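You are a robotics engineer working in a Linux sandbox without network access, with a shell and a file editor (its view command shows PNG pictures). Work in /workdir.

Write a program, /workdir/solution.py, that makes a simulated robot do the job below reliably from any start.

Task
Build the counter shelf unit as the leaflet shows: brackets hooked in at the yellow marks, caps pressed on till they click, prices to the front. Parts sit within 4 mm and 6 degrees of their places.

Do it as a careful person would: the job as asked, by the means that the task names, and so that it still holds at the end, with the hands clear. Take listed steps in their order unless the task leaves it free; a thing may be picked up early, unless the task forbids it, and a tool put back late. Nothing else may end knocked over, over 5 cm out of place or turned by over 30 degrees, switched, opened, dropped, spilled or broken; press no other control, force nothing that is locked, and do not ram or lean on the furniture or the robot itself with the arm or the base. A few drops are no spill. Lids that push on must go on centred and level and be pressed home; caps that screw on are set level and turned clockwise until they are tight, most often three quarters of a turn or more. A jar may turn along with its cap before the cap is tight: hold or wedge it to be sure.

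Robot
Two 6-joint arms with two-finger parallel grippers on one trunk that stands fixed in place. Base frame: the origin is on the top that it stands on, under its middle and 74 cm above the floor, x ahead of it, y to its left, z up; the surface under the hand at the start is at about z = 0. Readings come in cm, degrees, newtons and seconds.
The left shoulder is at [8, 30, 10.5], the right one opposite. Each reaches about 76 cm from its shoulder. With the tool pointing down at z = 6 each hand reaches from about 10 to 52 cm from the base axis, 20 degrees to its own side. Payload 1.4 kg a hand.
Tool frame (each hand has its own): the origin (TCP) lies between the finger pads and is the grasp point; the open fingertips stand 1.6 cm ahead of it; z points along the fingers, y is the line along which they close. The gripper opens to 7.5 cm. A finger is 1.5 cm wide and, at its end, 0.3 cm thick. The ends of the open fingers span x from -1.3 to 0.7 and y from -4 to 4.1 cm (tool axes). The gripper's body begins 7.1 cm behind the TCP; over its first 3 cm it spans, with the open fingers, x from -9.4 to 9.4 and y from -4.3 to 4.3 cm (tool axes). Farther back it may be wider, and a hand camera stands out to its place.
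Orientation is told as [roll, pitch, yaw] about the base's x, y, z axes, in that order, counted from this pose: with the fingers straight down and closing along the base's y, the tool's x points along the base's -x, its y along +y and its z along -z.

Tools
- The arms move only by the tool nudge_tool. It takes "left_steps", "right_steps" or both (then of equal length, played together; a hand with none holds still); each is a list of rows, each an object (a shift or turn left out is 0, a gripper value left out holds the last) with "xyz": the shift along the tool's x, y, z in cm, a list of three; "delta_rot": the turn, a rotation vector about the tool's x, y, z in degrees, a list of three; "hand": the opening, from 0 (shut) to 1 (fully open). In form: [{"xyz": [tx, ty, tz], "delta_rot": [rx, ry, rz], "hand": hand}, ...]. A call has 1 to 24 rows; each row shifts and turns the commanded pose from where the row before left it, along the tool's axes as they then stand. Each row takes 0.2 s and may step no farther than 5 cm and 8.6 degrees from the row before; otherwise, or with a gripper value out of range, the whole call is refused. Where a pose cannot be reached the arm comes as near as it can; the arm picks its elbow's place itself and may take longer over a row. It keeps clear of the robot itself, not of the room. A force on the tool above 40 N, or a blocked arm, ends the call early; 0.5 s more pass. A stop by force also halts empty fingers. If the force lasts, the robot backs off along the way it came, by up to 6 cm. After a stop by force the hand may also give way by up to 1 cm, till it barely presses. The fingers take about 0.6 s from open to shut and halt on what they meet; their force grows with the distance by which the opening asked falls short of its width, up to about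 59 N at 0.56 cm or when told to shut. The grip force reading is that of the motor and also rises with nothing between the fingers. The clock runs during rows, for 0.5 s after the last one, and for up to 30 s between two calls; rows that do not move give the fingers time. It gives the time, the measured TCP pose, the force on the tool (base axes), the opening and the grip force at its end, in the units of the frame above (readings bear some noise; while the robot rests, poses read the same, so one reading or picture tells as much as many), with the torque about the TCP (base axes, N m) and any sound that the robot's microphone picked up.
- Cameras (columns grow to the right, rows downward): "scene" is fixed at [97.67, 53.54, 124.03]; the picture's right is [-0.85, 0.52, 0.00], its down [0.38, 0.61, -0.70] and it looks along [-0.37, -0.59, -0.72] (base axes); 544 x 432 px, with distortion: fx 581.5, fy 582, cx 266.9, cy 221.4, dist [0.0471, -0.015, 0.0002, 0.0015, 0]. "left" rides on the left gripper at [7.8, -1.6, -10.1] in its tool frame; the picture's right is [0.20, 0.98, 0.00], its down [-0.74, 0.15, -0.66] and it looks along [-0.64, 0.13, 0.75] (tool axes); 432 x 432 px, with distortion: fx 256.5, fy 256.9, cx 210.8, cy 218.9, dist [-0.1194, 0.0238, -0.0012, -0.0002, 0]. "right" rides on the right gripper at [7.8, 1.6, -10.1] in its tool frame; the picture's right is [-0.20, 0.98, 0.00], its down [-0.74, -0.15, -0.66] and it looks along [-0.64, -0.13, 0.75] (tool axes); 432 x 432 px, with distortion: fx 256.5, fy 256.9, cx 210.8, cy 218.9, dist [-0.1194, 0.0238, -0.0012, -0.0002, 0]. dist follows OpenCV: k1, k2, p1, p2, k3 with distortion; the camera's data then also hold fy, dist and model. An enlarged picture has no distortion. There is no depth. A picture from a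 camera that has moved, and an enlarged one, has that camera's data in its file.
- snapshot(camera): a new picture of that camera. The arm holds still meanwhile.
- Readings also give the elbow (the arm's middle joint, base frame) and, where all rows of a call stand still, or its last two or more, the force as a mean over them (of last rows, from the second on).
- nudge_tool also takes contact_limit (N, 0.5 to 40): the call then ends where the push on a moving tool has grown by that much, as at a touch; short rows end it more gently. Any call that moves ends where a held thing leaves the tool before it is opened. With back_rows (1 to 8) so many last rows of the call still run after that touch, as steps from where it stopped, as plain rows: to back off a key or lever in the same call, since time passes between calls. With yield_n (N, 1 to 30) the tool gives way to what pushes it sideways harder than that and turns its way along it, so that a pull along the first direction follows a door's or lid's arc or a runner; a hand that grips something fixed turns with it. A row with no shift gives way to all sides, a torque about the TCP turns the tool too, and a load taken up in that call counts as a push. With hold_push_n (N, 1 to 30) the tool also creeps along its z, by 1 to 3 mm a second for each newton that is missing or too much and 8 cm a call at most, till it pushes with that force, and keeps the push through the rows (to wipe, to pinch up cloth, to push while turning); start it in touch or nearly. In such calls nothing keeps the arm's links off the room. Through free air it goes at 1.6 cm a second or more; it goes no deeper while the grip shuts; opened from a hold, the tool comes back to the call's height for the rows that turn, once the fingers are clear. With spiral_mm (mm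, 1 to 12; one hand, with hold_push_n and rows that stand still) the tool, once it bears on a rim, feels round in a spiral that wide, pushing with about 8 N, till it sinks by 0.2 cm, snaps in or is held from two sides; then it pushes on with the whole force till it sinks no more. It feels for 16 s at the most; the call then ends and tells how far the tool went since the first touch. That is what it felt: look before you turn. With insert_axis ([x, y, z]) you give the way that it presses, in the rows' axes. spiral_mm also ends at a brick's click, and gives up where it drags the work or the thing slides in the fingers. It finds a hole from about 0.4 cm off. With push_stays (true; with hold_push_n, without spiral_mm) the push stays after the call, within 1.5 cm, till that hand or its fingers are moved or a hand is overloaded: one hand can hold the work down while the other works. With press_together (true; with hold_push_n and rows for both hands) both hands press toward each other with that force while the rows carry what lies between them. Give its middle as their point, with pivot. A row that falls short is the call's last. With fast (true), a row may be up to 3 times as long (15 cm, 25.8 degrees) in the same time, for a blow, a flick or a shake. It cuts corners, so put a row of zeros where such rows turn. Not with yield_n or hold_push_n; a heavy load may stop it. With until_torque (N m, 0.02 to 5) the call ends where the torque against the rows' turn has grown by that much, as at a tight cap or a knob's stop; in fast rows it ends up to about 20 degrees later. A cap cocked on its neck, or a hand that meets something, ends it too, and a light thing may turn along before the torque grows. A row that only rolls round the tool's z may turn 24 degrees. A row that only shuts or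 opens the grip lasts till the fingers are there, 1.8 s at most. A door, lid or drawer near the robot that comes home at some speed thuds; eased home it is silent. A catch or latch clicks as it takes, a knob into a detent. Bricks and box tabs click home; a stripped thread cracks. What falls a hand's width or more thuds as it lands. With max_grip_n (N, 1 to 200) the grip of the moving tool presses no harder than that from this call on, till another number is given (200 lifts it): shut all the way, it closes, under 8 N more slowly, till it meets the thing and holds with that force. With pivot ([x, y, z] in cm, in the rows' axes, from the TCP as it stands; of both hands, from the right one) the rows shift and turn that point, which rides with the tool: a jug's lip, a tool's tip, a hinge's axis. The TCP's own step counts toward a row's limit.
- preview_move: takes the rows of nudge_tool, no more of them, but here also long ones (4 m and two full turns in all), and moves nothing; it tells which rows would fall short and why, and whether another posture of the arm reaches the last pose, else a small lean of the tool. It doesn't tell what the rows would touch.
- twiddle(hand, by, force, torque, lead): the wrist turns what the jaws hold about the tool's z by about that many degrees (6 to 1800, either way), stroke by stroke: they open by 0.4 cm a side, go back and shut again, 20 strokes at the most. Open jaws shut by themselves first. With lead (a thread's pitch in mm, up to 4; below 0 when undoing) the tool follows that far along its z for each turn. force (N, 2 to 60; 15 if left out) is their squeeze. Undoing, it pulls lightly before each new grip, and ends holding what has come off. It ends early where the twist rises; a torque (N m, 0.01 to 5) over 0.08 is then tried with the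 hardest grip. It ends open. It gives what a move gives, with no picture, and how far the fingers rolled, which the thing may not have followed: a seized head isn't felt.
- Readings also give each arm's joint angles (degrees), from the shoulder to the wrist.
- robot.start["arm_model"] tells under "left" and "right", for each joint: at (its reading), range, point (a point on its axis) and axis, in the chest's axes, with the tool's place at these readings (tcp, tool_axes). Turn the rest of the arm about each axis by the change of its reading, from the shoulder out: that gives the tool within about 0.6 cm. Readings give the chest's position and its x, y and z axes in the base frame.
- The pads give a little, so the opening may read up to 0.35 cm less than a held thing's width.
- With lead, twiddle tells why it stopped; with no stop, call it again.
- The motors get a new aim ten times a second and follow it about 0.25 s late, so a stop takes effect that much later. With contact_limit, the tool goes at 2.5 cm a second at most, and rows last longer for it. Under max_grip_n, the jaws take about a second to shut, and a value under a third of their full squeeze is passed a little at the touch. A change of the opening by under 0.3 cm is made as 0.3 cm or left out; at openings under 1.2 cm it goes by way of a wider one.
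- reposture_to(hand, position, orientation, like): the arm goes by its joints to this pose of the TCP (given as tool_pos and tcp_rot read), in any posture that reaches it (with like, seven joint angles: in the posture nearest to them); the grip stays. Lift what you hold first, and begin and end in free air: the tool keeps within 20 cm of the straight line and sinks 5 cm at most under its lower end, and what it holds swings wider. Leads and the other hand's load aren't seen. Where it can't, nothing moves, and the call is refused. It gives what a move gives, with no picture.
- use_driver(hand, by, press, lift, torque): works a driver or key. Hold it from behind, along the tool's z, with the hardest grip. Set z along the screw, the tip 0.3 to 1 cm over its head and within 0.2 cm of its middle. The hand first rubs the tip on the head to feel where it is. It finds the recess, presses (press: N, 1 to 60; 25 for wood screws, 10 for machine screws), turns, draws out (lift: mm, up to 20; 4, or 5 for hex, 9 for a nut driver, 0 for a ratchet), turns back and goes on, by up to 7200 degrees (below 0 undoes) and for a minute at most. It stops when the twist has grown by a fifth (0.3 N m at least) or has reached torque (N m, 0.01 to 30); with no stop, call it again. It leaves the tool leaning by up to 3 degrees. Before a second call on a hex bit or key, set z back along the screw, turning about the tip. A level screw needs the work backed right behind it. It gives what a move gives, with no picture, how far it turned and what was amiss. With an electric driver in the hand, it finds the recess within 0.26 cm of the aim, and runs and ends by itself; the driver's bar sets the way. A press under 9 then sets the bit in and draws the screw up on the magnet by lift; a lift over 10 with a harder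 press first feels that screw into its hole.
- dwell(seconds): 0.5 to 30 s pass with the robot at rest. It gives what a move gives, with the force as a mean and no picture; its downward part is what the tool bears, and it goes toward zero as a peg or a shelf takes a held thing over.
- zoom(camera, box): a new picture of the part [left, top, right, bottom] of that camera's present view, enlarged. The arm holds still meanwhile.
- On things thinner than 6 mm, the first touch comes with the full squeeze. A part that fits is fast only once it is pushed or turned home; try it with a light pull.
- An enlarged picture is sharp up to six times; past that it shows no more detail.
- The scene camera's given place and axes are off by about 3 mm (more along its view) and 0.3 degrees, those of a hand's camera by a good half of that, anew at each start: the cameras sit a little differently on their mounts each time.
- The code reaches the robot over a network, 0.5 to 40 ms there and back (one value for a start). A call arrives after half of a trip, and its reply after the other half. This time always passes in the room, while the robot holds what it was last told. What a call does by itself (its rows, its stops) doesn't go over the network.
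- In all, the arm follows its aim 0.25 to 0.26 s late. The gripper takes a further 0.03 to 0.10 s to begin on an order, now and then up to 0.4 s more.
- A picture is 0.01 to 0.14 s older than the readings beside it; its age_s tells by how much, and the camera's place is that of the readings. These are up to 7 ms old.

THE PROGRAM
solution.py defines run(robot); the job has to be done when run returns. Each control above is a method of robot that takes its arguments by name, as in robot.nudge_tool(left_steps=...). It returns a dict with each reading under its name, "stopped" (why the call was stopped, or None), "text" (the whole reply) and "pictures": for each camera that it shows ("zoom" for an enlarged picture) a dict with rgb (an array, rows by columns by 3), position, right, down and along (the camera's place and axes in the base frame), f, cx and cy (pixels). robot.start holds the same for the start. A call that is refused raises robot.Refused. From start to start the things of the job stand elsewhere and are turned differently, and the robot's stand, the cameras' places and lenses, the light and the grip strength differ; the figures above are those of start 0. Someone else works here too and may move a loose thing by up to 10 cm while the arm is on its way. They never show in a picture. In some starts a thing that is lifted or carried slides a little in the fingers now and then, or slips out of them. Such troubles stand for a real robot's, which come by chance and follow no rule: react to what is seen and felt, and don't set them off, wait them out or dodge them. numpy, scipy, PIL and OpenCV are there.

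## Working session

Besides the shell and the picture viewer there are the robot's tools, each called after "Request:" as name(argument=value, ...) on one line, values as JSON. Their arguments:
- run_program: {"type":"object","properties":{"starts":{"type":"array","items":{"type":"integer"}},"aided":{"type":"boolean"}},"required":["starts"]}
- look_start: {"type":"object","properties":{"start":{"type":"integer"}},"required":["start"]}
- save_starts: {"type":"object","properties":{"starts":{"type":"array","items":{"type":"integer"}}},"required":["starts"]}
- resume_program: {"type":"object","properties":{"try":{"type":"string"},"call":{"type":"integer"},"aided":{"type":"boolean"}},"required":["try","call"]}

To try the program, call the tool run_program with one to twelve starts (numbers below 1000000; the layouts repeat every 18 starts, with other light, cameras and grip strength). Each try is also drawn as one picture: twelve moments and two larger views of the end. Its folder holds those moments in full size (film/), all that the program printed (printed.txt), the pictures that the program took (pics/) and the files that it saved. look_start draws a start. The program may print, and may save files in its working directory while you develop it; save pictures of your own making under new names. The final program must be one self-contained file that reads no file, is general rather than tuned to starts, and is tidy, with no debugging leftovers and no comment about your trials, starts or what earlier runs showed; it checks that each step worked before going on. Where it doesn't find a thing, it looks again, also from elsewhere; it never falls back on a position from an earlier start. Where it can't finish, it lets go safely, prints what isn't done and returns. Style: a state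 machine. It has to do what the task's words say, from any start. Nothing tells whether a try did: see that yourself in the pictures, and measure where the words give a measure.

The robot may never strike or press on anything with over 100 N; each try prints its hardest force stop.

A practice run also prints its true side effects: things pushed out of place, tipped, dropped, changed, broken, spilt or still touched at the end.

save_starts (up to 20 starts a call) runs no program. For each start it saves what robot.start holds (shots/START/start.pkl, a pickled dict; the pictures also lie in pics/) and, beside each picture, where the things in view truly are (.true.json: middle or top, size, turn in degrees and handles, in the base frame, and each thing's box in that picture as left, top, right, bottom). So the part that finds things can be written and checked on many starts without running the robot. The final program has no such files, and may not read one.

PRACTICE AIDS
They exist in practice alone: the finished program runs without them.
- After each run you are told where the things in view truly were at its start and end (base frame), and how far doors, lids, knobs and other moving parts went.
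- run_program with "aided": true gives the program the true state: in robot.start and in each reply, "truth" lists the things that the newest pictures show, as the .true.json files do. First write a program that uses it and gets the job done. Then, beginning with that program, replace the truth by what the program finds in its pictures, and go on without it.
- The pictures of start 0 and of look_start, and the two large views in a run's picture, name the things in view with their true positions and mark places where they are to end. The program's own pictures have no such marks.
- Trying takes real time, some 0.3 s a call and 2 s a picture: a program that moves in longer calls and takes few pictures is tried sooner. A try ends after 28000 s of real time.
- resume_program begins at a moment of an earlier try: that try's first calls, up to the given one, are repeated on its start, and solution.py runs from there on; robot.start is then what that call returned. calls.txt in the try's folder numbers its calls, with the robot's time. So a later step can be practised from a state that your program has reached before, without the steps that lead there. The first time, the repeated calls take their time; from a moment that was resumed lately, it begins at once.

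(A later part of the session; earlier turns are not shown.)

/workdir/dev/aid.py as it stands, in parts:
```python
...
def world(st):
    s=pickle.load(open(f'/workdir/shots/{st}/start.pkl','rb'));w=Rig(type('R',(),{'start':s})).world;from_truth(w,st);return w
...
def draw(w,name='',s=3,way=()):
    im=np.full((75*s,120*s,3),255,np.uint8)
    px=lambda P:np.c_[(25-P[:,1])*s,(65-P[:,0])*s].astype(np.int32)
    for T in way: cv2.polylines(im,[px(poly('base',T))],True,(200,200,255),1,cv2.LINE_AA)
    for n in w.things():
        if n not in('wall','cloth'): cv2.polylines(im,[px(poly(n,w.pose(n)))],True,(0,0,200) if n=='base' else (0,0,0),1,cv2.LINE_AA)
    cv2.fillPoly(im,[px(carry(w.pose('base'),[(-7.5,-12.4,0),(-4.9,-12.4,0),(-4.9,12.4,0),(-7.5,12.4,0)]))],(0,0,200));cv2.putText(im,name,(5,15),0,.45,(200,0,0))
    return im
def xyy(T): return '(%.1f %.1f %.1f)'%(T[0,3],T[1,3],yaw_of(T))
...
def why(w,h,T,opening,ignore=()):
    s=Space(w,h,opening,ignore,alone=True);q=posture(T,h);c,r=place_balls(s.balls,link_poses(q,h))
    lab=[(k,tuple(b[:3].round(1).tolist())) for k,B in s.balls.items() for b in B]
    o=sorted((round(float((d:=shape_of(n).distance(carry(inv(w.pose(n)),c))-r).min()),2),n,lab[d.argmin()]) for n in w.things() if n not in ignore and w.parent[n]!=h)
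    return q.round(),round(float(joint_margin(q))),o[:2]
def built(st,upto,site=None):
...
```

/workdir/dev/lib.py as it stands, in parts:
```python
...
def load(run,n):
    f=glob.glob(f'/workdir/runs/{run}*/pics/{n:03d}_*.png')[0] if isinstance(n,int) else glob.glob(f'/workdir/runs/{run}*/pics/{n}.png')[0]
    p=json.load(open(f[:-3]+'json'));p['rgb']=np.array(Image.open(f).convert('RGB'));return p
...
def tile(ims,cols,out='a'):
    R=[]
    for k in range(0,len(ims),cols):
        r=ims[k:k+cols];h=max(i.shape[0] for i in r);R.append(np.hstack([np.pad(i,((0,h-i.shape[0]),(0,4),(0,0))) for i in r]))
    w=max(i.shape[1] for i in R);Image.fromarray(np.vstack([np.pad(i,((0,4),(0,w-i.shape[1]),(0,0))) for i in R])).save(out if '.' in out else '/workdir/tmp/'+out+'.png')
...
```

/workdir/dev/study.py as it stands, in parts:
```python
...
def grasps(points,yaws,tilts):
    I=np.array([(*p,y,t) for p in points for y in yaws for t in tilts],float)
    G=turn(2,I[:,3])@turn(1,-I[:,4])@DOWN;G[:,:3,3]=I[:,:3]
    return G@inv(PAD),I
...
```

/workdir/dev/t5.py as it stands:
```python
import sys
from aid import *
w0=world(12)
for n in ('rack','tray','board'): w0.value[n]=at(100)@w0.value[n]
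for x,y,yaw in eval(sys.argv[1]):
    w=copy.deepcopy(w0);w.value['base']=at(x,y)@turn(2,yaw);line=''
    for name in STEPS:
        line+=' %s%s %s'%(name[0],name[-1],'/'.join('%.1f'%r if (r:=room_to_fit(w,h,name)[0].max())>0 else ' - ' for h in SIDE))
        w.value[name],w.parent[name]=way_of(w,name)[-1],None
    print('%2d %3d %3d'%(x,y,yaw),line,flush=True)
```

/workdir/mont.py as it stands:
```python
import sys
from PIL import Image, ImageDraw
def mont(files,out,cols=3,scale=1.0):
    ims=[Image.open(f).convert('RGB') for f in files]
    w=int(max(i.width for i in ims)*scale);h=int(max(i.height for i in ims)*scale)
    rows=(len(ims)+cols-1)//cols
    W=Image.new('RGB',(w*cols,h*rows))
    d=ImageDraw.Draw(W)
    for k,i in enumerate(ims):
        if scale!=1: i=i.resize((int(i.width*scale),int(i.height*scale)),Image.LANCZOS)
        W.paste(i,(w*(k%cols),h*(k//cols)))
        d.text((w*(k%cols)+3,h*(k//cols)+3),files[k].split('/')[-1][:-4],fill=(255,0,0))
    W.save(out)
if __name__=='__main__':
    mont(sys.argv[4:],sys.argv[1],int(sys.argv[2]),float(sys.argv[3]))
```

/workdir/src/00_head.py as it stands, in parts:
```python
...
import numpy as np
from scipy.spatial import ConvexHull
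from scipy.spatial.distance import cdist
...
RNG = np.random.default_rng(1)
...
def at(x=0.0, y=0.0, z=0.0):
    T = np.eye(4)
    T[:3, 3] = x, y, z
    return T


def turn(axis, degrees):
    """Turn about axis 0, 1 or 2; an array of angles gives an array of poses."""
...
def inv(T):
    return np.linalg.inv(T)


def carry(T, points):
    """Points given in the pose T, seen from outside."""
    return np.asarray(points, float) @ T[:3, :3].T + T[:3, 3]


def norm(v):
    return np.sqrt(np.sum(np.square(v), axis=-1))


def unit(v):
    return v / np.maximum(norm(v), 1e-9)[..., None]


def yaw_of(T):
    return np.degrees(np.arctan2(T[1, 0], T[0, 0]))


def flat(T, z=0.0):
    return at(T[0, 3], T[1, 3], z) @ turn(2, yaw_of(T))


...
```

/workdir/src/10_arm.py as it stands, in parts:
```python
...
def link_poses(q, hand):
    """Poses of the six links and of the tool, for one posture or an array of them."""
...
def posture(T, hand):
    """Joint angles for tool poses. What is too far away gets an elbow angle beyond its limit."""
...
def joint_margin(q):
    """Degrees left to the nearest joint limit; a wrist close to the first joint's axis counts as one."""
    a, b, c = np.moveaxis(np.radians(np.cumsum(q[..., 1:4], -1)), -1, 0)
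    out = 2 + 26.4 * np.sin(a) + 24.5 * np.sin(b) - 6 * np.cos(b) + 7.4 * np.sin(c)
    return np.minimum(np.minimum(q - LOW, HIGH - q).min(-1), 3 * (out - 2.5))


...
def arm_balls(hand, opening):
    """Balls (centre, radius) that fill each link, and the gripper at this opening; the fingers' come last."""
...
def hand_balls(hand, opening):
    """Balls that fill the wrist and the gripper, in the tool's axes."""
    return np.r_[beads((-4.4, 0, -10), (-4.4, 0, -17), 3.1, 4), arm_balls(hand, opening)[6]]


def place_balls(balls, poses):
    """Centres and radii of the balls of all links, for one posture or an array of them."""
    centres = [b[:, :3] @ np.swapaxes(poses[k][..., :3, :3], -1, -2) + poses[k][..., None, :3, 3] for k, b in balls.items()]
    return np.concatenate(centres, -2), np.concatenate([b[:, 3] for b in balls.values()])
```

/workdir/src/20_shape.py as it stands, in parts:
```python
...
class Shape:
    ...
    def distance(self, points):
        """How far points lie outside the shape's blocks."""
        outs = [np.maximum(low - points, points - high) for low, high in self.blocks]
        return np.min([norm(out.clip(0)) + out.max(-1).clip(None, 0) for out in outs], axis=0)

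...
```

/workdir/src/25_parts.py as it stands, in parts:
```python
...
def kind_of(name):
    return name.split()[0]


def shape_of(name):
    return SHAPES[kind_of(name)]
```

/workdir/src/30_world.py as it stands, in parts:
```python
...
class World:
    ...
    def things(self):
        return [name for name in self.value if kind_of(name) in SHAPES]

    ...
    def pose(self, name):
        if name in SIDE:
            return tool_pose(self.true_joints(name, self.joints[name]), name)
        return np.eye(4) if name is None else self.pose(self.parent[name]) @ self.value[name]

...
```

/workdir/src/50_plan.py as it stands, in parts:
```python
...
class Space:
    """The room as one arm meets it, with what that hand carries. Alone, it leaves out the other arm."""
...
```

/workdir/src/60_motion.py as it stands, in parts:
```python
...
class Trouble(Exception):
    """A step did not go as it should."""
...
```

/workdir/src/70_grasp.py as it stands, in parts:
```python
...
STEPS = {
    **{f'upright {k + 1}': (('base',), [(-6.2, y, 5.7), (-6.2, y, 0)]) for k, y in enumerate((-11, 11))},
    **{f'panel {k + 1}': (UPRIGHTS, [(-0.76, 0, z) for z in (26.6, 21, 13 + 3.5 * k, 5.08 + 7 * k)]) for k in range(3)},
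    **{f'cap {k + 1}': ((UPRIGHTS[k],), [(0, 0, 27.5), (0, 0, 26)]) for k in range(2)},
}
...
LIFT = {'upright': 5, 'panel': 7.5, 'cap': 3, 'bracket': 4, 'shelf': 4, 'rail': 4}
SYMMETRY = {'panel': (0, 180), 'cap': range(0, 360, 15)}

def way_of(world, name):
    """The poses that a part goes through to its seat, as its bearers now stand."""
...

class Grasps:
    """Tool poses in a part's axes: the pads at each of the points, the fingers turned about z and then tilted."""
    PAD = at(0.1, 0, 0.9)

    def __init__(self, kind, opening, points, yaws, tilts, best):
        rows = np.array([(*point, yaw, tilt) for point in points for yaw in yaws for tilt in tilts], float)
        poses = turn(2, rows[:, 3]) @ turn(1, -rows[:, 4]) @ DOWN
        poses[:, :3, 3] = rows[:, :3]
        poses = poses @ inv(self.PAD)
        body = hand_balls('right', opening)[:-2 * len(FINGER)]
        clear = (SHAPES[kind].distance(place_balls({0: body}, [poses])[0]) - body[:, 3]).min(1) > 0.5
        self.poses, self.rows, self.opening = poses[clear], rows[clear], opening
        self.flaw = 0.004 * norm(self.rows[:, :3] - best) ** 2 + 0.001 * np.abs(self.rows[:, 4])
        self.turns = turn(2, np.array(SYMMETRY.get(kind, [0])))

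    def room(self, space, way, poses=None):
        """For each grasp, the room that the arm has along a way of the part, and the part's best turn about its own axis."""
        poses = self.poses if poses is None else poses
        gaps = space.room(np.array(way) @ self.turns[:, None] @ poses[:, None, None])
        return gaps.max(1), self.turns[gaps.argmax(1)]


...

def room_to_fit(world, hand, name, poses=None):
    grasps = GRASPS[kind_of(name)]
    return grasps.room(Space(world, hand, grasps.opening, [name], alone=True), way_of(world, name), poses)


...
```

```bash
cd /workdir/dev; (python t5.py "[(x,y,a) for x in (19,23,27) for y in (10,14.5) for a in (5,15,25,35)][:12]" > o0 &); python t5.py "[(x,y,a) for x in (19,23,27) for y in (10,14.5) for a in (5,15,25,35)][12:]" > o1; sleep 2; cat o0 o1
cat > t4.py <<'E'
from aid import *
for x,y,a in ((14.3,0,0),(17,0,0),(19.5,0,0),(24,0,0)):
  for n in ('bracket 1','bracket 3'):
    w=built(0,n,at(x,y)@turn(2,a));G=GRASPS['bracket']
    r,t=room_to_fit(w,'right',n);way=way_of(w,n)
    m=joint_margin(posture(way@G.poses[:,None],'right')).min(1)
    for k in np.argsort(-r)[:3]: print(x,n,r[k].round(2),G.rows[k],m[k].round(),why(w,'right',way[-1]@G.poses[k],1.5,[n]))
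E
python t4.py
```

```text
19  10   5  u1 2.5/2.5 u2 2.5/ -  p1  - /0.5 p2  - /1.3 p3 2.5/2.5 c1 1.7/1.7 c2 1.6/ -  b1 0.3/ -  b2  - /2.1 s1 2.5/2.5 r1 1.6/1.6 b3 0.7/ -  b4  - /0.3 s2 2.5/2.5 r2 1.6/1.6
19  10  15  u1 2.5/2.5 u2 2.5/ -  p1  - /0.5 p2  - /1.3 p3 2.5/2.5 c1 1.7/1.7 c2 1.6/ -  b1  - /0.0 b2  - /1.6 s1 2.5/2.5 r1 1.6/1.6 b3 1.3/ -  b4  - / -  s2 2.5/2.5 r2 1.6/1.6
19  10  25  u1 2.5/2.5 u2 2.5/0.8 p1  - /0.5 p2  - /1.3 p3 2.5/2.5 c1 1.7/1.7 c2 1.7/1.2 b1  - /2.1 b2  - /1.2 s1 2.5/2.5 r1 1.6/1.6 b3 1.3/ -  b4  - / -  s2 2.5/2.5 r2 1.6/1.6
19  10  35  u1 2.5/2.5 u2 2.5/ -  p1  - /0.5 p2  - /1.3 p3 1.8/2.5 c1 1.6/1.7 c2 1.6/1.3 b1  - /2.5 b2  - /1.1 s1 2.5/2.5 r1 1.6/1.6 b3 1.3/ -  b4  - / -  s2 2.5/2.5 r2 1.6/1.6
19  14   5  u1 2.5/1.6 u2 2.5/ -  p1  - / -  p2  - / -  p3 2.5/ -  c1 1.7/0.4 c2 1.6/ -  b1  - / -  b2  - / -  s1 2.5/0.5 r1 1.6/0.6 b3 0.1/ -  b4  - / -  s2 2.5/ -  r2 1.6/ - 
19  14  15  u1 2.5/1.6 u2 2.5/ -  p1  - / -  p2  - / -  p3 2.5/ -  c1 1.7/ -  c2 1.6/ -  b1  - / -  b2  - / -  s1 2.5/1.4 r1 1.6/1.4 b3 1.3/ -  b4  - / -  s2 2.5/1.0 r2 1.6/0.9
19  14  25  u1 2.5/2.2 u2 2.5/ -  p1  - /0.5 p2  - /0.6 p3 2.5/0.8 c1 1.7/0.8 c2 1.6/ -  b1  - /0.5 b2  - /0.3 s1 2.5/2.0 r1 1.6/1.6 b3 1.3/ -  b4  - / -  s2 2.5/1.9 r2 1.6/1.6
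19  14  35  u1 2.5/2.5 u2 2.5/ -  p1  - /0.5 p2  - /1.3 p3 1.8/2.0 c1 1.6/1.7 c2 1.6/ -  b1  - /2.5 b2  - /0.6 s1 2.5/2.5 r1 1.6/1.6 b3 1.3/ -  b4  - / -  s2 2.5/2.5 r2 1.6/1.6
23  10   5  u1 2.5/2.5 u2 2.5/ -  p1  - /0.5 p2  - /1.3 p3 2.5/2.2 c1 1.7/1.7 c2 1.6/1.2 b1  - / -  b2  - /2.1 s1 2.5/2.5 r1 1.6/1.6 b3 1.3/0.0 b4  - /1.3 s2 2.5/2.5 r2 1.6/1.6
23  10  15  u1 2.5/2.5 u2 2.5/ -  p1  - /0.5 p2  - /1.3 p3 2.5/2.5 c1 1.7/1.7 c2 1.6/1.2 b1  - / -  b2  - /1.6 s1 2.5/2.5 r1 1.6/1.6 b3 1.3/ -  b4  - /0.3 s2 2.5/2.5 r2 1.6/1.6
23  10  25  u1 2.5/2.5 u2 2.5/1.3 p1  - /0.5 p2  - /1.3 p3 2.2/2.5 c1 1.6/1.7 c2 1.6/1.7 b1  - /0.6 b2  - /1.2 s1 2.5/2.5 r1 1.6/1.6 b3 1.3/ -  b4  - / -  s2 2.5/2.5 r2 1.6/1.6
23  10  35  u1 2.5/2.5 u2 2.5/2.5 p1  - /0.5 p2  - /1.3 p3 1.1/2.5 c1 1.6/1.7 c2 1.6/1.7 b1  - /1.5 b2  - /1.1 s1 2.5/2.5 r1 1.6/1.6 b3 1.3/ -  b4  - / -  s2  - /2.5 r2  - /1.6
23  14   5  u1 2.5/2.5 u2 2.5/ -  p1  - /0.3 p2  - /0.6 p3 2.5/0.9 c1 1.7/1.7 c2 1.6/ -  b1  - / -  b2  - / -  s1 2.5/2.5 r1 1.6/1.6 b3 0.7/0.7 b4  - /1.3 s2 2.5/2.5 r2 1.6/1.6
23  14  15  u1 2.5/2.5 u2 2.5/ -  p1  - /0.5 p2  - /1.3 p3 2.5/2.0 c1 1.7/1.7 c2 1.6/ -  b1  - / -  b2  - / -  s1 2.5/2.5 r1 1.6/1.6 b3 1.3/ -  b4  - /0.7 s2 2.5/2.5 r2 1.6/1.6
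23  14  25  u1 2.5/2.5 u2 2.5/ -  p1  - /0.5 p2  - /1.3 p3 2.2/2.4 c1 1.7/1.7 c2 1.6/ -  b1  - / -  b2  - / -  s1 2.5/2.5 r1 1.6/1.6 b3 1.3/ -  b4  - / -  s2 2.5/2.5 r2 1.6/1.6
23  14  35  u1 2.5/2.5 u2 2.5/ -  p1  - /0.5 p2  - /1.3 p3 1.1/2.5 c1 1.6/1.7 c2 1.6/ -  b1  - /1.2 b2  - / -  s1 2.5/2.5 r1 1.6/1.6 b3 1.3/ -  b4  - / -  s2  - /2.5 r2  - /1.6
27  10   5  u1 2.5/2.5 u2 2.5/ -  p1  - /0.5 p2  - /1.0 p3 2.5/2.2 c1 1.7/1.7 c2 1.6/1.3 b1  - / -  b2  - /1.6 s1 2.5/2.5 r1 1.6/1.6 b3 1.3/0.2 b4  - /1.3 s2 2.5/2.5 r2 1.6/1.6
27  10  15  u1 2.5/2.5 u2 2.5/0.0 p1  - /0.5 p2  - /1.3 p3 2.5/2.5 c1 1.7/1.7 c2 1.6/1.6 b1  - / -  b2  - /1.6 s1 2.5/2.5 r1 1.6/1.6 b3 1.3/ -  b4  - /1.3 s2 2.5/2.5 r2 1.6/1.6
27  10  25  u1 2.5/2.5 u2 2.5/2.5 p1  - /0.5 p2  - /1.3 p3 1.8/2.5 c1 1.6/1.7 c2 1.6/1.7 b1  - / -  b2  - /1.2 s1 2.5/2.5 r1 1.6/1.6 b3 1.3/ -  b4  - / -  s2 2.5/2.5 r2 1.6/1.6
27  10  35  u1 2.5/2.5 u2 2.5/2.5 p1  - /0.5 p2  - /1.3 p3 0.2/2.5 c1 1.5/1.7 c2 1.6/1.7 b1  - /0.7 b2  - /1.1 s1 2.5/2.5 r1 1.6/1.6 b3 1.3/ -  b4  - / -  s2  - /2.5 r2  - /1.6
27  14   5  u1 2.5/2.5 u2 2.5/ -  p1  - / -  p2  - /0.2 p3 2.5/0.2 c1 1.7/1.7 c2 1.6/0.9 b1  - / -  b2  - / -  s1 2.5/2.5 r1 1.6/1.6 b3 0.7/0.9 b4  - /1.3 s2 2.5/2.5 r2 1.6/1.4
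27  14  15  u1 2.5/2.5 u2 2.5/ -  p1  - /0.5 p2  - /1.3 p3 2.3/1.8 c1 1.7/1.7 c2 1.6/1.2 b1  - / -  b2  - / -  s1 2.5/2.5 r1 1.6/1.6 b3 0.9/0.2 b4  - /1.3 s2 2.5/2.5 r2 1.6/1.6
27  14  25  u1 2.5/2.5 u2 2.5/ -  p1  - /0.5 p2  - /1.3 p3 1.8/2.5 c1 1.7/1.7 c2 1.6/1.3 b1  - / -  b2  - / -  s1 2.5/2.5 r1 1.6/1.6 b3 1.3/ -  b4  - /0.7 s2 2.0/2.5 r2  - /1.6
27  14  35  u1 2.5/2.5 u2 2.5/1.3 p1  - /0.5 p2  - /1.3 p3 0.5/2.5 c1 1.6/1.7 c2 1.6/1.4 b1  - / -  b2  - / -  s1 2.5/2.5 r1 1.6/1.6 b3 0.7/ -  b4  - / -  s2  - /2.5 r2  - /1.6
14.3 bracket 1 2.14 [  9.8   0.   -0.8   0.  -10. ] 10.0 (array([ 43.,   4., 107.,  76.,  -7.,  42.]), 12, [(2.14, 'upright 1', (6, (8.4, 1.7, -10.9))), (3.39, 'cap 1', (6, (8.4, 1.7, -10.9)))])
14.3 bracket 1 1.69 [  8.    0.   -0.8   0.  -20. ] 5.0 (array([ 41.,   9., 107.,  80., -13.,  40.]), 8, [(2.7, 'upright 1', (6, (8.4, 1.7, -10.9))), (3.29, 'cap 1', (6, (8.4, 1.7, -10.9)))])
14.3 bracket 1 1.31 [  9.8   0.   -0.8   0.  -20. ] 4.0 (array([ 39.,  12., 103.,  81., -12.,  37.]), 7, [(4.49, 'upright 1', (6, (8.4, 1.7, -10.9))), (4.88, 'cap 1', (6, (8.4, 1.7, -10.9)))])
14.3 bracket 3 -0.12 [ 9.8  0.  -0.8  0.  30. ] -0.0 (array([ 66., -13.,  94.,  86.,  27.,  63.]), 2, [(-0.97, 'cap 1', (6, (8.4, 1.7, -10.9))), (0.15, 'upright 1', (6, (8.4, 1.7, -10.9)))])
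14.3 bracket 3 -0.68 [ 9.8  0.  -0.8  0.  60. ] -2.0 (array([ 89., -17., 108.,  88.,  60.,  88.]), 0, [(-1.32, 'cap 1', (6, (1.4, 0.6, -11.5))), (-1.23, 'upright 1', (6, (2.6, 0.8, -11.4)))])
14.3 bracket 3 -0.94 [ 8.   0.  -0.8  0.  40. ] -3.0 (array([ 79., -16.,  98.,  89.,  39.,  76.]), -1, [(0.09, 'cap 1', (6, (5.1, 1.1, -11.3))), (1.1, 'upright 1', (6, (5.1, 1.1, -11.3)))])
17 bracket 1 2.14 [  9.8   0.   -0.8   0.  -10. ] 9.0 (array([ 39.,   9., 102.,  77.,  -6.,  39.]), 11, [(2.14, 'upright 1', (6, (8.4, 1.7, -10.9))), (3.39, 'cap 1', (6, (8.4, 1.7, -10.9)))])
17 bracket 1 1.18 [  4.    0.   -2.5   0.  -30. ] 4.0 (array([ 40.,  15., 108.,  80., -19.,  36.]), 8, [(1.18, 'upright 1', (6, (8.4, 1.7, -10.9))), (3.07, 'panel 3', (6, (8.4, 1.7, -10.9)))])
17 bracket 1 1.1 [  8.    0.   -0.8   0.  -20. ] 3.0 (array([ 38.,  13., 101.,  82., -12.,  36.]), 6, [(2.7, 'upright 1', (6, (8.4, 1.7, -10.9))), (3.29, 'cap 1', (6, (8.4, 1.7, -10.9)))])
17 bracket 3 0.22 [ 6.  0. -2.  0. 30.] 1.0 (array([ 69., -15.,  98.,  85.,  28.,  66.]), 3, [(0.89, 'cap 1', (6, (3.9, 1.0, -11.4))), (1.76, 'upright 1', (6, (-0.4, -1.1, -7.6)))])
17 bracket 3 -0.03 [ 6.  0. -2.  0. 40.] 1.0 (array([ 77., -17., 102.,  85.,  39.,  74.]), 3, [(-0.37, 'cap 1', (6, (-0.4, -1.1, -7.6))), (0.31, 'upright 1', (6, (-0.4, -1.1, -7.6)))])
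17 bracket 3 -0.03 [  8.    0.   -0.8 180.  -40. ] -0.0 (array([ 92., -17., 112.,  86.,  40., -88.]), 2, [(-3.01, 'cap 1', (4, (0.0, 0.0, 6.0))), (-1.88, 'upright 1', (4, (0.0, 0.0, 6.0)))])
19.5 bracket 1 2.14 [  9.8   0.   -0.8   0.  -10. ] 7.0 (array([36., 13., 97., 78., -6., 36.]), 10, [(2.14, 'upright 1', (6, (8.4, 1.7, -10.9))), (3.39, 'cap 1', (6, (8.4, 1.7, -10.9)))])
19.5 bracket 1 0.71 [  6.   0.  -2.   0. -20.] 6.0 (array([ 37.,  15., 102.,  79., -12.,  36.]), 9, [(0.71, 'upright 1', (6, (8.4, 1.7, -10.9))), (2.6, 'panel 3', (6, (8.4, 1.7, -10.9)))])
19.5 bracket 1 0.71 [  6.    0.   -0.8   0.  -20. ] 3.0 (array([ 37.,  14., 100.,  82., -12.,  36.]), 6, [(0.71, 'upright 1', (6, (8.4, 1.7, -10.9))), (1.79, 'cap 1', (6, (8.4, 1.7, -10.9)))])
19.5 bracket 3 0.66 [ 6.  0. -2.  0. 30.] 4.0 (array([ 63., -14.,  97.,  82.,  26.,  59.]), 6, [(0.89, 'cap 1', (6, (3.9, 1.0, -11.4))), (1.76, 'upright 1', (6, (-0.4, -1.1, -7.6)))])
19.5 bracket 3 0.54 [ 6.   0.  -0.8  0.  30. ] 2.0 (array([ 63., -13.,  94.,  84.,  26.,  59.]), 4, [(1.48, 'cap 1', (6, (-0.4, -1.1, -7.6))), (2.65, 'upright 1', (6, (-0.4, -1.1, -7.6)))])
19.5 bracket 3 0.14 [ 6.  0. -2.  0. 20.] 0.0 (array([56., -9., 92., 86., 16., 54.]), 2, [(1.6, 'cap 1', (6, (6.3, 1.3, -11.2))), (2.56, 'upright 1', (6, (8.4, 1.7, -10.9)))])
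24 bracket 1 1.24 [  9.8   0.   -0.8   0.  -10. ] 4.0 (array([32., 22., 86., 81., -5., 32.]), 7, [(2.14, 'upright 1', (6, (8.4, 1.7, -10.9))), (3.39, 'cap 1', (6, (8.4, 1.7, -10.9)))])
24 bracket 1 0.51 [  6.   0.  -2.   0. -20.] 2.0 (array([ 33.,  23.,  91.,  83., -11.,  31.]), 5, [(0.71, 'upright 1', (6, (8.4, 1.7, -10.9))), (2.6, 'panel 3', (6, (8.4, 1.7, -10.9)))])
24 bracket 1 0.35 [  8.    0.   -0.8   0.  -10. ] 5.0 (array([34., 18., 91., 79., -6., 33.]), 9, [(0.35, 'upright 1', (6, (8.4, 1.7, -10.9))), (2.24, 'panel 3', (6, (8.4, 1.7, -10.9)))])
24 bracket 3 1.26 [ 6.   0.  -0.8  0.  30. ] 7.0 (array([53., -9., 91., 79., 24., 49.]), 9, [(1.48, 'cap 1', (6, (-0.4, -1.1, -7.6))), (2.65, 'upright 1', (6, (-0.4, -1.1, -7.6)))])
24 bracket 3 0.87 [ 6.  0. -2.  0. 20.] 3.0 (array([48., -4., 88., 82., 15., 46.]), 6, [(1.6, 'cap 1', (6, (6.3, 1.3, -11.2))), (2.56, 'upright 1', (6, (8.4, 1.7, -10.9)))])
24 bracket 3 0.66 [ 6.  0. -2.  0. 30.] 10.0 (array([ 53., -10.,  95.,  76.,  24.,  49.]), 12, [(0.89, 'cap 1', (6, (3.9, 1.0, -11.4))), (1.76, 'upright 1', (6, (-0.4, -1.1, -7.6)))])
```

```bash
cd /workdir && python - <<'E'
s=open('/workdir/src/70_grasp.py').read()
a=s.index('class Grasps:');b=s.index('def room_to_fit')
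s=s[:a]+'''PAD = at(0.1, 0, 0.9)  # the middle of the pads, in the tool's axes


def pinches(points, yaws, tilts, roll=0):
    return [(*point, roll, yaw, tilt) for point in points for yaw in yaws for tilt in tilts]


class Grasps:
    """Tool poses in a part's axes: the pads at a point, the fingers rolled about x, turned about z and then tilted."""

    def __init__(self, kind, best, rows):
        shape, rows = SHAPES[kind], np.array(rows, float)
        poses = turn(0, rows[:, 3]) @ turn(2, rows[:, 4]) @ turn(1, -rows[:, 5]) @ DOWN
        poses[:, :3, 3] = rows[:, :3]
        self.kind, self.turns, poses = kind, turn(2, np.array(SYMMETRY.get(kind, [0]))), poses @ inv(PAD)
        bodies = [hand_balls('right', self.opening(T))[:-2 * len(FINGER)] for T in poses]
        clear = [(shape.distance(carry(T, body[:, :3])) - body[:, 3]).min() > 0.5 for T, body in zip(poses, bodies)]
        self.poses, self.rows = poses[clear], rows[clear]
        self.flaw = 0.004 * norm(self.rows[:, :3] - best) ** 2 + 0.0005 * np.abs(self.rows[:, 5]) + 0.003 * self.rows[:, 3]

    def width(self, grasps):
        return np.array(WIDTHS[self.kind])[np.abs(grasps[..., :3, 1]).argmax(-1)]

    def opening(self, grasps):
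        return np.minimum(1.2 + 1.2 * self.width(grasps), 7.5)

    def room(self, world, hand, name, way, poses=None):
        """For each grasp, the room that the arm has along a way of the part, and the part's best turn about its own axis."""
        poses = self.poses if poses is None else poses
        gaps, openings = np.zeros((len(poses), len(self.turns))), self.opening(poses)
        for opening in set(openings):
            ways = np.array(way) @ self.turns[:, None] @ poses[openings == opening, None, None]
            gaps[openings == opening] = Space(world, hand, opening, [name], alone=True).room(ways)
        return gaps.max(1), self.turns[gaps.argmax(1)]


ALL_ROUND = range(-180, 180, 10)
GRASPS = {kind: Grasps(kind, *family) for kind, family in {
    'base': ((-6.24, 0, 3.7), pinches([(-6.24, y, 3.7) for y in range(-12, 13, 4)], (90, 270), range(-30, 31, 15))),
    'upright': ((0, 0, 12), pinches([(0, 0, z) for z in (10, 14, 18, 22)], (0, 90, 180, 270), range(-110, 111, 10))),
    'panel': ((0, 0, 5.7), pinches([(0, y, 5.7) for y in np.r_[-7.5:-5.5:0.25, -5:9]], (270,), range(-60, 71, 5))),
    'cap': ((0, 0, 1), pinches([(0, 0, 1.0)], (0,), range(-45, 61, 5))),
    'bracket': ((5, 0, -2), pinches([(x, 0, -0.8) for x in (2.5, 4, 6, 7, 8, 9, 10)] + [(2.5, 0, -2.5), (4, 0, -2.5), (5.3, 0, -2.4),
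                                    (6.5, 0, -2), (2, 0, -4.2)], (0, 180), ALL_ROUND) + pinches([(9.6, 0, -0.77)], (0, 180), ALL_ROUND, 90)),
    'shelf': ((4.98, 0, 1.4), pinches([(4.98, y, 1.4) for y in range(-8, 9, 2)], (90, 270), range(-50, 66, 5))),
    'rail': ((0, 0, 0), pinches([(0, y, -0.2) for y in range(-8, 9, 2)], (90, 270), range(-50, 66, 5))),
}.items()}


def room_to_fit(world, hand, name, poses=None):
    return GRASPS[kind_of(name)].room(world, hand, name, way_of(world, name), poses)


def room_to_pick(world, hand, name, poses=None):
    T = world.pose(name)
    return GRASPS[kind_of(name)].room(world, hand, name, [T, at(z=LIFT[kind_of(name)]) @ T], poses)
'''
s=s.replace("SYMMETRY = {","WIDTHS = {'base': (4.5, 27, 5), 'upright': (2.6, 2.8, 27), 'panel': (0.3, 20.4, 7), 'cap': (2.95, 2.95, 1.5),\n          'bracket': (12, 0.3, 1.55), 'shelf': (0.25, 0.25, 0.25), 'rail': (0.92, 23.6, 2.6)}  # between the pads, along each axis\nSYMMETRY = {")
open('/workdir/src/70_grasp.py','w').write(s)
E
cd dev; cat > t4.py <<'E'
from aid import *
for x,y,a in ((14.3,0,0),(17,0,0),(19.5,0,0),(24,0,0)):
  for n in ('bracket 1','bracket 3'):
    w=built(0,n,at(x,y)@turn(2,a));G=GRASPS['bracket'];way=way_of(w,n)
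    for h in SIDE:
      r,t=room_to_fit(w,h,n)
      m=joint_margin(posture(way@G.poses[:,None],h)).min(1)
      for roll in (0,90):
        k=np.where(G.rows[:,3]==roll,r,-99).argmax()
        if r[k]>-.5: print(x,n,h,r[k].round(2),G.rows[k],m[k].round(),why(w,h,way[-1]@G.poses[k],1.5,[n]))
print([j['range'] for j in pickle.load(open('/workdir/shots/0/start.pkl','rb'))['arm_model']['right']['joints']])
E
python t4.py
```

```text
14.3 bracket 1 right 2.34 [ 10.    0.   -0.8   0.    0.  -10. ] 10.0 (array([ 42.,   5., 107.,  76.,  -7.,  42.]), 12, [(2.34, 'upright 1', (6, (8.4, 1.7, -10.9))), (3.54, 'cap 1', (6, (8.4, 1.7, -10.9)))])
14.3 bracket 1 left -0.04 [  2.5   0.   -0.8   0.    0.  -10. ] -0.0 (array([-72.,  38.,  60.,  84.,  10., -72.]), 4, [(-1.07, 'upright 1', (6, (5.1, -1.1, -11.3))), (0.14, 'cap 2', (1, (0.0, -1.0, 26.4)))])
14.3 bracket 1 left 1.8 [   9.6     0.     -0.77   90.      0.   -140.  ] 5.0 (array([-50.,  31., 141., -83.,  80.,  90.]), 5, [(2.21, 'base', (6, (-5.7, -3.4, -7.6))), (3.32, 'rack', (6, (8.4, -1.7, -10.9)))])
14.3 bracket 3 right -0.03 [10.   0.  -0.8  0.   0.  30. ] -0.0 (array([ 66., -13.,  94.,  86.,  27.,  63.]), 2, [(-1.15, 'cap 1', (6, (8.4, 1.7, -10.9))), (0.08, 'upright 1', (6, (8.4, 1.7, -10.9)))])
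14.3 bracket 3 right 2.5 [ 9.6   0.   -0.77 90.    0.   10.  ] 8.0 (array([  4., -47., 167., -30., -76.,  90.]), 8, [(4.21, 'wall', (1, (0.0, 1.0, 26.4))), (5.4, 'mount right', (1, (0.0, 0.0, 0.0)))])
14.3 bracket 3 left 2.5 [   9.6     0.     -0.77   90.      0.   -160.  ] 28.0 (array([-57.,  -5., 146., -51.,  53.,  90.]), 28, [(3.13, 'upright 2', (2, (-6.0, -1.0, 24.5))), (3.56, 'cap 2', (2, (-6.0, 0.0, 20.0)))])
17 bracket 1 right 2.34 [ 10.    0.   -0.8   0.    0.  -10. ] 9.0 (array([ 39.,   9., 102.,  77.,  -6.,  38.]), 11, [(2.34, 'upright 1', (6, (8.4, 1.7, -10.9))), (3.54, 'cap 1', (6, (8.4, 1.7, -10.9)))])
17 bracket 1 left -0.03 [  4.    0.   -0.8   0.  180.   10. ] -0.0 (array([-78.,  35.,  63.,  85.,  10., 102.]), 3, [(-1.54, 'upright 1', (6, (-5.7, -1.1, -7.6))), (-0.94, 'cap 1', (4, (0.0, 0.0, 1.7)))])
17 bracket 1 left 1.29 [   9.6     0.     -0.77   90.      0.   -150.  ] 4.0 (array([-49.,  31., 144., -84.,  71.,  90.]), 4, [(2.21, 'base', (6, (-8.4, -3.4, -7.6))), (2.3, 'rack', (6, (8.4, -1.7, -10.9)))])
17 bracket 3 right 0.4 [ 6.5  0.  -2.   0.   0.  30. ] 1.0 (array([ 68., -15.,  98.,  85.,  28.,  65.]), 3, [(0.64, 'cap 1', (6, (5.1, 1.1, -11.3))), (1.65, 'upright 1', (6, (3.9, 1.0, -11.4)))])
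17 bracket 3 right 2.5 [ 9.6   0.   -0.77 90.    0.   10.  ] 11.0 (array([  3., -35., 164., -39., -77.,  90.]), 11, [(5.4, 'mount right', (1, (0.0, 0.0, 0.0))), (7.14, 'shelf 1', (6, (-0.2, -1.8, -3.6)))])
17 bracket 3 left -0.17 [10.   0.  -0.8  0.   0.  70. ] -0.0 (array([-88.,  32.,  58.,  86., -70., -85.]), 2, [(-1.43, 'cap 1', (6, (-1.0, -0.3, -11.7))), (-1.26, 'upright 1', (6, (1.4, -0.6, -11.5)))])
17 bracket 3 left 2.5 [   9.6     0.     -0.77   90.      0.   -160.  ] 28.0 (array([-53.,  -1., 142., -51.,  57.,  90.]), 28, [(2.65, 'cap 2', (2, (-6.0, 0.0, 17.5))), (2.69, 'upright 2', (2, (-6.0, -1.0, 24.5)))])
19.5 bracket 1 right 2.34 [ 10.    0.   -0.8   0.    0.  -10. ] 7.0 (array([36., 14., 97., 78., -6., 36.]), 10, [(2.34, 'upright 1', (6, (8.4, 1.7, -10.9))), (3.54, 'cap 1', (6, (8.4, 1.7, -10.9)))])
19.5 bracket 1 left -0.01 [ 9.   0.  -0.8  0.   0.  10. ] -0.0 (array([-65.,  43.,  50.,  83.,  -9., -65.]), 5, [(-1.34, 'cap 2', (1, (0.0, -1.0, 26.4))), (-1.25, 'upright 1', (6, (8.4, -1.7, -10.9)))])
19.5 bracket 1 left 1.13 [   9.6     0.     -0.77   90.      0.   -150.  ] 6.0 (array([-46.,  32., 139., -82.,  74.,  90.]), 6, [(1.13, 'rack', (6, (-0.4, -3.4, -7.6))), (2.21, 'base', (6, (-8.4, -3.4, -7.6)))])
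19.5 bracket 3 right 0.54 [ 6.   0.  -0.8  0.   0.  30. ] 2.0 (array([ 63., -13.,  94.,  84.,  26.,  59.]), 4, [(1.48, 'cap 1', (6, (-0.4, -1.1, -7.6))), (2.65, 'upright 1', (6, (-0.4, -1.1, -7.6)))])
19.5 bracket 3 right 2.5 [ 9.6   0.   -0.77 90.    0.   10.  ] 11.0 (array([  3., -26., 160., -44., -77.,  90.]), 11, [(5.4, 'mount right', (1, (0.0, 0.0, 0.0))), (7.14, 'shelf 1', (6, (-0.2, -1.8, -3.6)))])
19.5 bracket 3 left -0.05 [  6.    0.   -0.8   0.  180.  -60. ] -0.0 (array([-94.,  34.,  67.,  86., -60.,  82.]), 2, [(-1.39, 'upright 1', (6, (-0.4, 1.1, -7.6))), (-1.16, 'pole', (2, (-6.0, 0.0, 15.0)))])
19.5 bracket 3 left 2.5 [   9.6     0.     -0.77   90.      0.   -150.  ] 12.0 (array([-46.,   7., 133., -51.,  74.,  90.]), 14, [(3.23, 'cap 2', (2, (-6.0, 0.0, 15.0))), (3.74, 'upright 2', (2, (-6.0, 0.0, 17.5)))])
24 bracket 1 right 1.34 [  9.    0.   -0.8   0.    0.  -10. ] 4.0 (array([33., 20., 88., 80., -5., 32.]), 8, [(1.34, 'upright 1', (6, (8.4, 1.7, -10.9))), (2.86, 'cap 1', (6, (8.4, 1.7, -10.9)))])
24 bracket 1 left -0.15 [  7.    0.   -0.8   0.  180.    0. ] -0.0 (array([-69.,  40.,  56.,  84.,   0., 111.]), 4, [(-2.5, 'upright 1', (6, (-8.6, 0.0, -9.6))), (-0.94, 'panel 2', (6, (-8.4, -3.4, -7.6)))])
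24 bracket 1 left 1.77 [  9.6    0.    -0.77  90.   180.   170.  ] 15.0 (array([-39.,  39., 124., -73.,  61., -90.]), 15, [(1.77, 'rail 1', (6, (-8.4, 3.4, -7.6))), (1.99, 'rail 2', (6, (-0.4, 3.4, -7.6)))])
24 bracket 3 right 1.26 [ 6.   0.  -0.8  0.   0.  30. ] 7.0 (array([53., -9., 91., 79., 24., 49.]), 9, [(1.48, 'cap 1', (6, (-0.4, -1.1, -7.6))), (2.65, 'upright 1', (6, (-0.4, -1.1, -7.6)))])
24 bracket 3 right 2.5 [ 9.6   0.   -0.77 90.    0.   10.  ] 10.0 (array([  2., -13., 152., -50., -78.,  90.]), 10, [(5.4, 'mount right', (1, (0.0, 0.0, 0.0))), (7.14, 'shelf 1', (6, (-0.2, -1.8, -3.6)))])
24 bracket 3 left -0.06 [ 6.5  0.  -2.   0.   0.  50. ] -0.0 (array([-78.,  34.,  46.,  85., -48., -71.]), 3, [(-0.98, 'cap 1', (6, (-0.4, -1.1, -7.6))), (-0.79, 'upright 1', (6, (-0.4, -1.1, -7.6)))])
24 bracket 3 left 2.5 [  9.6    0.    -0.77  90.   180.   160.  ] 15.0 (array([-38.,  25., 110., -45.,  72., -90.]), 16, [(4.41, 'rail 1', (6, (-0.4, 3.4, -7.6))), (4.6, 'cap 2', (2, (-6.0, 0.0, 10.0)))])Traceback (most recent call last):
  File "/workdir/dev/t4.py", line 11, in <module>
    print([j['range'] for j in pickle.load(open('/workdir/shots/0/start.pkl','rb'))['arm_model']['right']['joints']])
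                               ~~~~~~~~~~~~~~~~~~~~~~~~~~~~~~~~~~~~~~~~~~~~~~~~~~~~~~~~~~~~~~~~~~~~~~~~~~^^^^^^^^^^
KeyError: 'joints'
```

```bash
cd /workdir && cp src/75_site.py dev/old_site.py && cat > src/75_site.py <<'E'


# ---------------------------------------------------------------- where to build

def ground_gap(poses, shape, T):
    """The gap on the table between the base, in each of these poses, and a shape in the pose T."""
    own, other = box(*zip(SHAPES['base'].low[:2], SHAPES['base'].high[:2]), (0,)), carry(T, shape.bounds)
    gaps = []
    for frame in (poses, np.broadcast_to(flat(T), poses.shape)):
        a, b = (inv(frame) @ P @ np.c_[points, np.ones(len(points))].T for P, points in ((poses, own), (np.eye(4), other)))
        gaps.append(np.maximum(a.min(-1) - b.max(-1), b.min(-1) - a.max(-1))[..., :2].max(-1))
    return np.max(gaps, 0)


def cheapest_cells(tolls, start, goal):
    """The cheapest chain of neighbouring cells through a grid of tolls, or None."""
    steps = box(*[(-1, 0, 1)] * 3).astype(int)
    costs = np.full(tolls.shape, 1e9)
    costs[goal] = 0
    for _ in range(sum(tolls.shape)):
        costs = np.minimum(costs, tolls + grey_erosion(costs, structure=-norm(steps).reshape(3, 3, 3)))
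    costs, cells = np.pad(costs, 1, constant_values=1e9), [np.array(start)]
    while tuple(cells[-1]) != goal:
        ahead = costs[tuple((cells[-1] + steps + 1).T)] + norm(steps)
        if ahead.min() > 1e8:
            return None
        cells.append(cells[-1] + steps[ahead.argmin()])
    return cells


def way_to_site(world):
    """How far the rack must give, and the poses by which the base then slides to where both arms reach all of the unit.

    That is midway between the arms, facing ahead, and so near that the rack can go back to its place.
    """
    start, rack = world.pose('base'), world.pose('rack')
    yaws = np.linspace(yaw_of(start), 0, int(abs(yaw_of(start)) / 3) + 2)
    xs, ys = np.arange(13.5, max(start[0, 3] + 5, 25), 0.5), np.linspace(1.2 * start[1, 3], 0, int(abs(start[1, 3]) * 1.6) + 2)
    poses = np.array([[at(x, y) for y in ys] for x in xs]) @ turn(2, yaws)[:, None, None]
    fixed = np.min([ground_gap(poses, shape_of(name), world.pose(name)) for name in world.things()
                    if not {name, world.parent[name]} & {'base', 'rack'}], 0)
    ends = [k for k, x in enumerate(xs) if x < 19.6 and fixed[-1, k, -1] > 0.4]
    roomy = [k for k in ends if ground_gap(poses[-1, k, -1], SHAPES['rack'], rack) > -2.5]
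    goal = (len(yaws) - 1, max(roomy + ends[:1], default=0), len(ys) - 1)
    for margin, shift in itertools.product((1.0, 0.2), range(13)):
        gaps = np.minimum(fixed, ground_gap(poses, SHAPES['rack'], rack @ at(shift)))
        needed = np.minimum(margin, np.minimum(norm(poses[..., :2, 3] - start[:2, 3]) - 2, norm(poses[..., :2, 3] - poses[goal][:2, 3])) / 8)
        cells = cheapest_cells(np.where(gaps > needed, 6 / gaps.clip(0.1, 3), 1e9),
                               (0, np.abs(xs - start[0, 3]).argmin(), np.abs(ys - start[1, 3]).argmin()), goal)
        if cells:
            return shift, [poses[tuple(cell)] for cell in cells[:0:-3][::-1]]
    raise Trouble('there is no room to slide the base')
E
python - <<'E'
s=open('/workdir/src/00_head.py').read()
s=s.replace("from scipy.spatial import","from scipy.ndimage import grey_erosion\nfrom scipy.spatial import",1)
open('/workdir/src/00_head.py','w').write(s)
s=open('/workdir/src/70_grasp.py').read()
s=s.replace("np.minimum(1.2 + 1.2 * self.width(grasps), 7.5)","np.minimum(np.ceil(2.3 * self.width(grasps)) / 2 + 1, 7.5)")
s=s.replace("    'upright': ((0, 0, 12)","    'rack': ((0, 8.17, 3.3), pinches([(x, 8.17, 3.3) for x in range(-9, 10, 3)], (0, 180), range(-30, 31, 15))),\n    'upright': ((0, 0, 12)")
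s=s.replace("WIDTHS = {'base': (4.5, 27, 5), ","WIDTHS = {'base': (4.5, 27, 5), 'rack': (25, 5, 4), ")
open('/workdir/src/70_grasp.py','w').write(s)
E
cat > src/72_pass.py <<'E'


# ---------------------------------------------------------------- passing a part from hand to hand

PASSING_COST = 0.3


def cramp(room):
    """The cost of working with so little room."""
    return np.where(room > 0.1, np.exp(-2 * np.maximum(room, 0)), np.inf)


def passing_costs(grasps, hand, own, others):
    """The cost of passing a part from each of this hand's grasps to each of the other hand's."""
    mine, theirs = ([place_balls({0: hand_balls(h, grasps.opening(T))}, [T]) for T in poses]
                    for h, poses in ((hand, own), (OTHER[hand], others)))
    centres, radii = map(np.concatenate, zip(*mine))
    gaps = [((cdist(centres, balls[0]) - balls[1]).min(1) - radii).reshape(len(own), -1).min(1) for balls in theirs]
    return cramp(np.array(gaps).T - 0.3) + PASSING_COST


class Outlook:
    """For each hand and grasp, the cost of bringing a part to its seat with up to two passes between the hands."""

    def __init__(self, world, name):
        self.grasps = GRASPS[kind_of(name)]
        self.costs = {hand: cramp(room_to_fit(world, hand, name)[0]) + self.grasps.flaw for hand in SIDE}
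        for _ in range(2):
            self.costs = {hand: np.minimum(costs, self.passes(hand, self.grasps.poses)[1].min(1) + self.grasps.flaw)
                          for hand, costs in self.costs.items()}

    def passes(self, hand, own, count=24):
        """The other hand's best grasps, and the cost of going on by them from each of these."""
        best = np.argsort(self.costs[OTHER[hand]])[:count]
        return self.grasps.poses[best], passing_costs(self.grasps, hand, own, self.grasps.poses[best]) + self.costs[OTHER[hand]][best]


def meeting_pose(world, name, grasp):
    """A pose of the held part, in free air, at which the other hand can take it by that grasp, or None."""
    giver, grasps, count = world.parent[name], GRASPS[kind_of(name)], 40000
    poses = np.tile(np.eye(4), (count, 1, 1))
    poses[:, :3, :3] = Rotation.from_quat(RNG.normal(size=(count, 4))).as_matrix()
    middles = RNG.uniform((20, -25, 14), (50, 25, 50), (count, 3))
    poses[:, :3, 3] = middles - poses[:, :3, :3] @ shape_of(name).middle
    holds = {giver: inv(world.value[name]), OTHER[giver]: grasp}
    ways = {hand: poses[:, None] @ np.array([T, T @ at(z=-5)]) for hand, T in holds.items()}
    ease = np.min([joint_margin(posture(way, hand)).min(1) for hand, way in ways.items()], 0)
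    best = np.argsort(0.2 * middles[:, 2] - np.minimum(ease, 20))[:200]
    room = np.min([Space(world, hand, grasps.opening(holds[hand]), [name] * (hand != giver), alone=True).room(way[best], 4)
                   for hand, way in ways.items()], 0)
    for k in best[room > max(room.max() - 1, 1.5)]:
        (a, a_radii), (b, b_radii) = (
            place_balls(arm_balls(hand, grasps.opening(holds[hand])), link_poses(posture(way[k, 0], hand), hand)) for hand, way in ways.items())
        both = a_radii[:, None] + b_radii
        if (cdist(a, b) - both - 1.5 * (both > 5)).min() > 0.3:
            return poses[k]
    return None
E
cd dev; cat > t3.py <<'E'
import sys
from aid import *
ims=[]
for st in map(int,sys.argv[2:]):
    w=world(st);t=time.process_time();sh,way=way_to_site(w)
    w.value['rack']=w.value['rack']@at(sh);G=GRASPS['base']
    rooms=np.array([G.room(w,'right','base',[T])[0] for T in [w.pose('base')]+way])
    w.value['base']=way[-1];ims.append(draw(w,str(st),3,way))
    print('layout',st,sh,xyy(way[-1]),'t%.0f'%(time.process_time()-t),rooms.max(1).min().round(1),rooms.min(0).max().round(1),G.rows[rooms.min(0).argmax()])
    left=list(STEPS)
    for name in STEPS:
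        t=time.process_time();o=Outlook(w,name);G=o.grasps;opts=[]
        for other in [n for n in left if kind_of(n)==kind_of(name)]:
            for h in SIDE:
                r=room_to_pick(w,h,other)[0];c=cramp(r)+o.costs[h];opts.append((c.min(),other,h,c.argmin(),r[c.argmin()]))
        c,other,h,k,r=min(opts);left.remove(name)
        for d in (w.value,w.parent): d[name],d[other]=d[other],d[name]
        g=G.poses[k];row=lambda g:' '.join('%g'%v for v in G.rows[np.abs(G.poses-g).sum((1,2)).argmin()])
        line=f' {name}<{other[-1]} c{c:.2f} {h[0]}[{row(g)}] {r:.1f}'
        for _ in range(3):
            w.value[name],w.parent[name]=inv(g),h
            r=room_to_fit(w,h,name,g[None])[0][0];gs,cs=o.passes(h,g[None],100)
            if cramp(r)<=cs.min(): line+=f' fit {r:.1f}';break
            for j in np.argsort(cs[0])[:8]:
                M=meeting_pose(w,name,gs[j])
                if M is not None: break
                line+='x'
            else: break
            g=gs[j];h=OTHER[h];line+=f' {h[0]}[{row(g)}]'
        if name[0] in 'ub' or c>.45: print(line,flush=True)
        w.value[name],w.parent[name]=way_of(w,name)[-1],None
tile(ims,3,sys.argv[1])
E
(timeout 550 python t3.py a 1 12 3 > o0 2>&1 &) ; timeout 550 python t3.py b 9 6 13 > o1 2>&1; sleep 15; cat o0 o1; cd ..; python mont.py tmp/c.png 1 1 tmp/a.png tmp/b.png
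```

```text
Traceback (most recent call last):
  File "/workdir/dev/t3.py", line 5, in <module>
    w=world(st);t=time.process_time();sh,way=way_to_site(w)
                                             ~~~~~~~~~~~^^^
  File "/workdir/src/75_site.py", line 52, in way_to_site
    raise Trouble('there is no room to slide the base')
lib.Trouble: there is no room to slide the base
layout 9 5 (18.0 0.0 0.0) t0 2.5 2.5 [-6.24 12.    3.7   0.   90.    0.  ]
 upright 1<1 c0.06 l[0 0 14 0 270 70] 2.5 fit 2.5
 upright 2<2 c0.18 r[0 0 18 0 90 50] 2.5 fit 2.5
 panel 1<1 c0.57 r[0 -6 5.7 0 270 40] 1.9 fit 0.5
 panel 2<2 c0.54 r[0 -6.25 5.7 0 270 40] 1.9 fit 0.5
 bracket 1<1 c0.77 r[4 0 -0.8 0 0 10] 2.5 l[9.6 0 -0.77 90 180 150] fit 2.5
 bracket 2<2 c0.64 r[2.5 0 -0.8 0 0 60] 2.2 l[8 0 -0.8 0 0 -20] fit 0.8
 shelf 1<1 cinf l[4.98 -8 1.4 0 90 -30] -2.7 fit -10.4
 bracket 3<3 c0.48 r[6.5 0 -2 0 0 30] 2.5 fit 0.4
 bracket 4<4 c0.78 r[4 0 -0.8 0 0 30] 2.5 l[9.6 0 -0.77 90 180 -160] fit 2.5
 shelf 2<2 c1.12 r[4.98 -8 1.4 0 270 5] 0.8 l[4.98 4 1.4 0 270 65] fit 2.5
 rail 2<2 c0.84 l[0 0 -0.2 0 270 35] 0.1 fit 1.7
layout 6 10 (14.0 0.0 0.0) t1 1.4 0.2 [-6.24 12.    3.7   0.   90.    0.  ]
 upright 1<1 c0.19 l[0 0 18 0 270 50] 2.5 fit 2.1
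 upright 2<2 c0.18 l[0 0 18 0 270 50] 2.5 fit 2.5
 panel 1<1 c0.59 r[0 -6 5.7 0 270 40] 1.9 fit 0.5
 panel 2<2 c0.59 r[0 -6 5.7 0 270 40] 1.9 fit 0.5
 bracket 1<1 c0.76 r[7 0 -0.8 0 0 0] 2.5 l[2.5 0 -2.5 0 180 -80] r[7 0 -0.8 0 0 -20] fit 1.7
 bracket 2<2 c0.49 r[2.5 0 -0.8 0 0 60] 2.2 l[8 0 -0.8 0 0 -20] fit 1.7
 shelf 1<2 c1.46 r[4.98 8 1.4 0 90 -25] 0.4 l[4.98 -4 1.4 0 270 15] fit 2.5
 bracket 3<3 c0.77 r[4 0 -0.8 0 0 10] 2.5 l[9.6 0 -0.77 90 180 150] fit 2.5
 bracket 4<4 c0.79 r[4 0 -0.8 0 0 20] 2.5 l[9.6 0 -0.77 90 180 -170] fit 2.5
 shelf 2<2 c0.65 r[4.98 -8 1.4 0 270 0] 2.3 l[4.98 2 1.4 0 270 65] fit 2.5
 rail 2<2 c0.84 l[0 0 -0.2 0 270 35] 0.1 fit 1.7
layout 13 7 (17.5 0.0 0.0) t1 2.3 0.9 [-6.24 12.    3.7   0.   90.    0.  ]
 upright 1<1 c0.06 l[0 0 14 0 270 70] 2.5 fit 2.5
 upright 2<2 c0.18 l[0 0 18 0 270 50] 2.5 fit 2.5
 panel 1<1 c0.60 r[0 -6 5.7 0 270 40] 1.9 fit 0.4
 panel 2<2 c0.60 r[0 -6 5.7 0 270 40] 1.9 fit 0.4
 bracket 1<1 c0.82 r[4 0 -0.8 0 0 10] 2.5 l[9.6 0 -0.77 90 180 150] fit 1.5
 bracket 2<2 c0.60 r[2.5 0 -0.8 0 0 60] 2.2 l[8 0 -0.8 0 0 -20] fit 1.0
 shelf 1<2 c1.14 r[4.98 8 1.4 0 90 -25] 1.2 l[4.98 -4 1.4 0 270 15] fit 2.5
 bracket 3<3 c0.48 r[6.5 0 -2 0 0 30] 2.5 fit 0.4
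 bracket 4<4 c0.78 r[4 0 -0.8 0 0 30] 2.5 l[9.6 0 -0.77 90 180 -160] fit 2.5
 shelf 2<2 c1.01 r[4.98 -8 1.4 0 270 5] 1.2 l[4.98 4 1.4 0 270 65] fit 2.5
 rail 2<2 c0.84 l[0 0 -0.2 0 270 35] 0.1 fit 1.7
```

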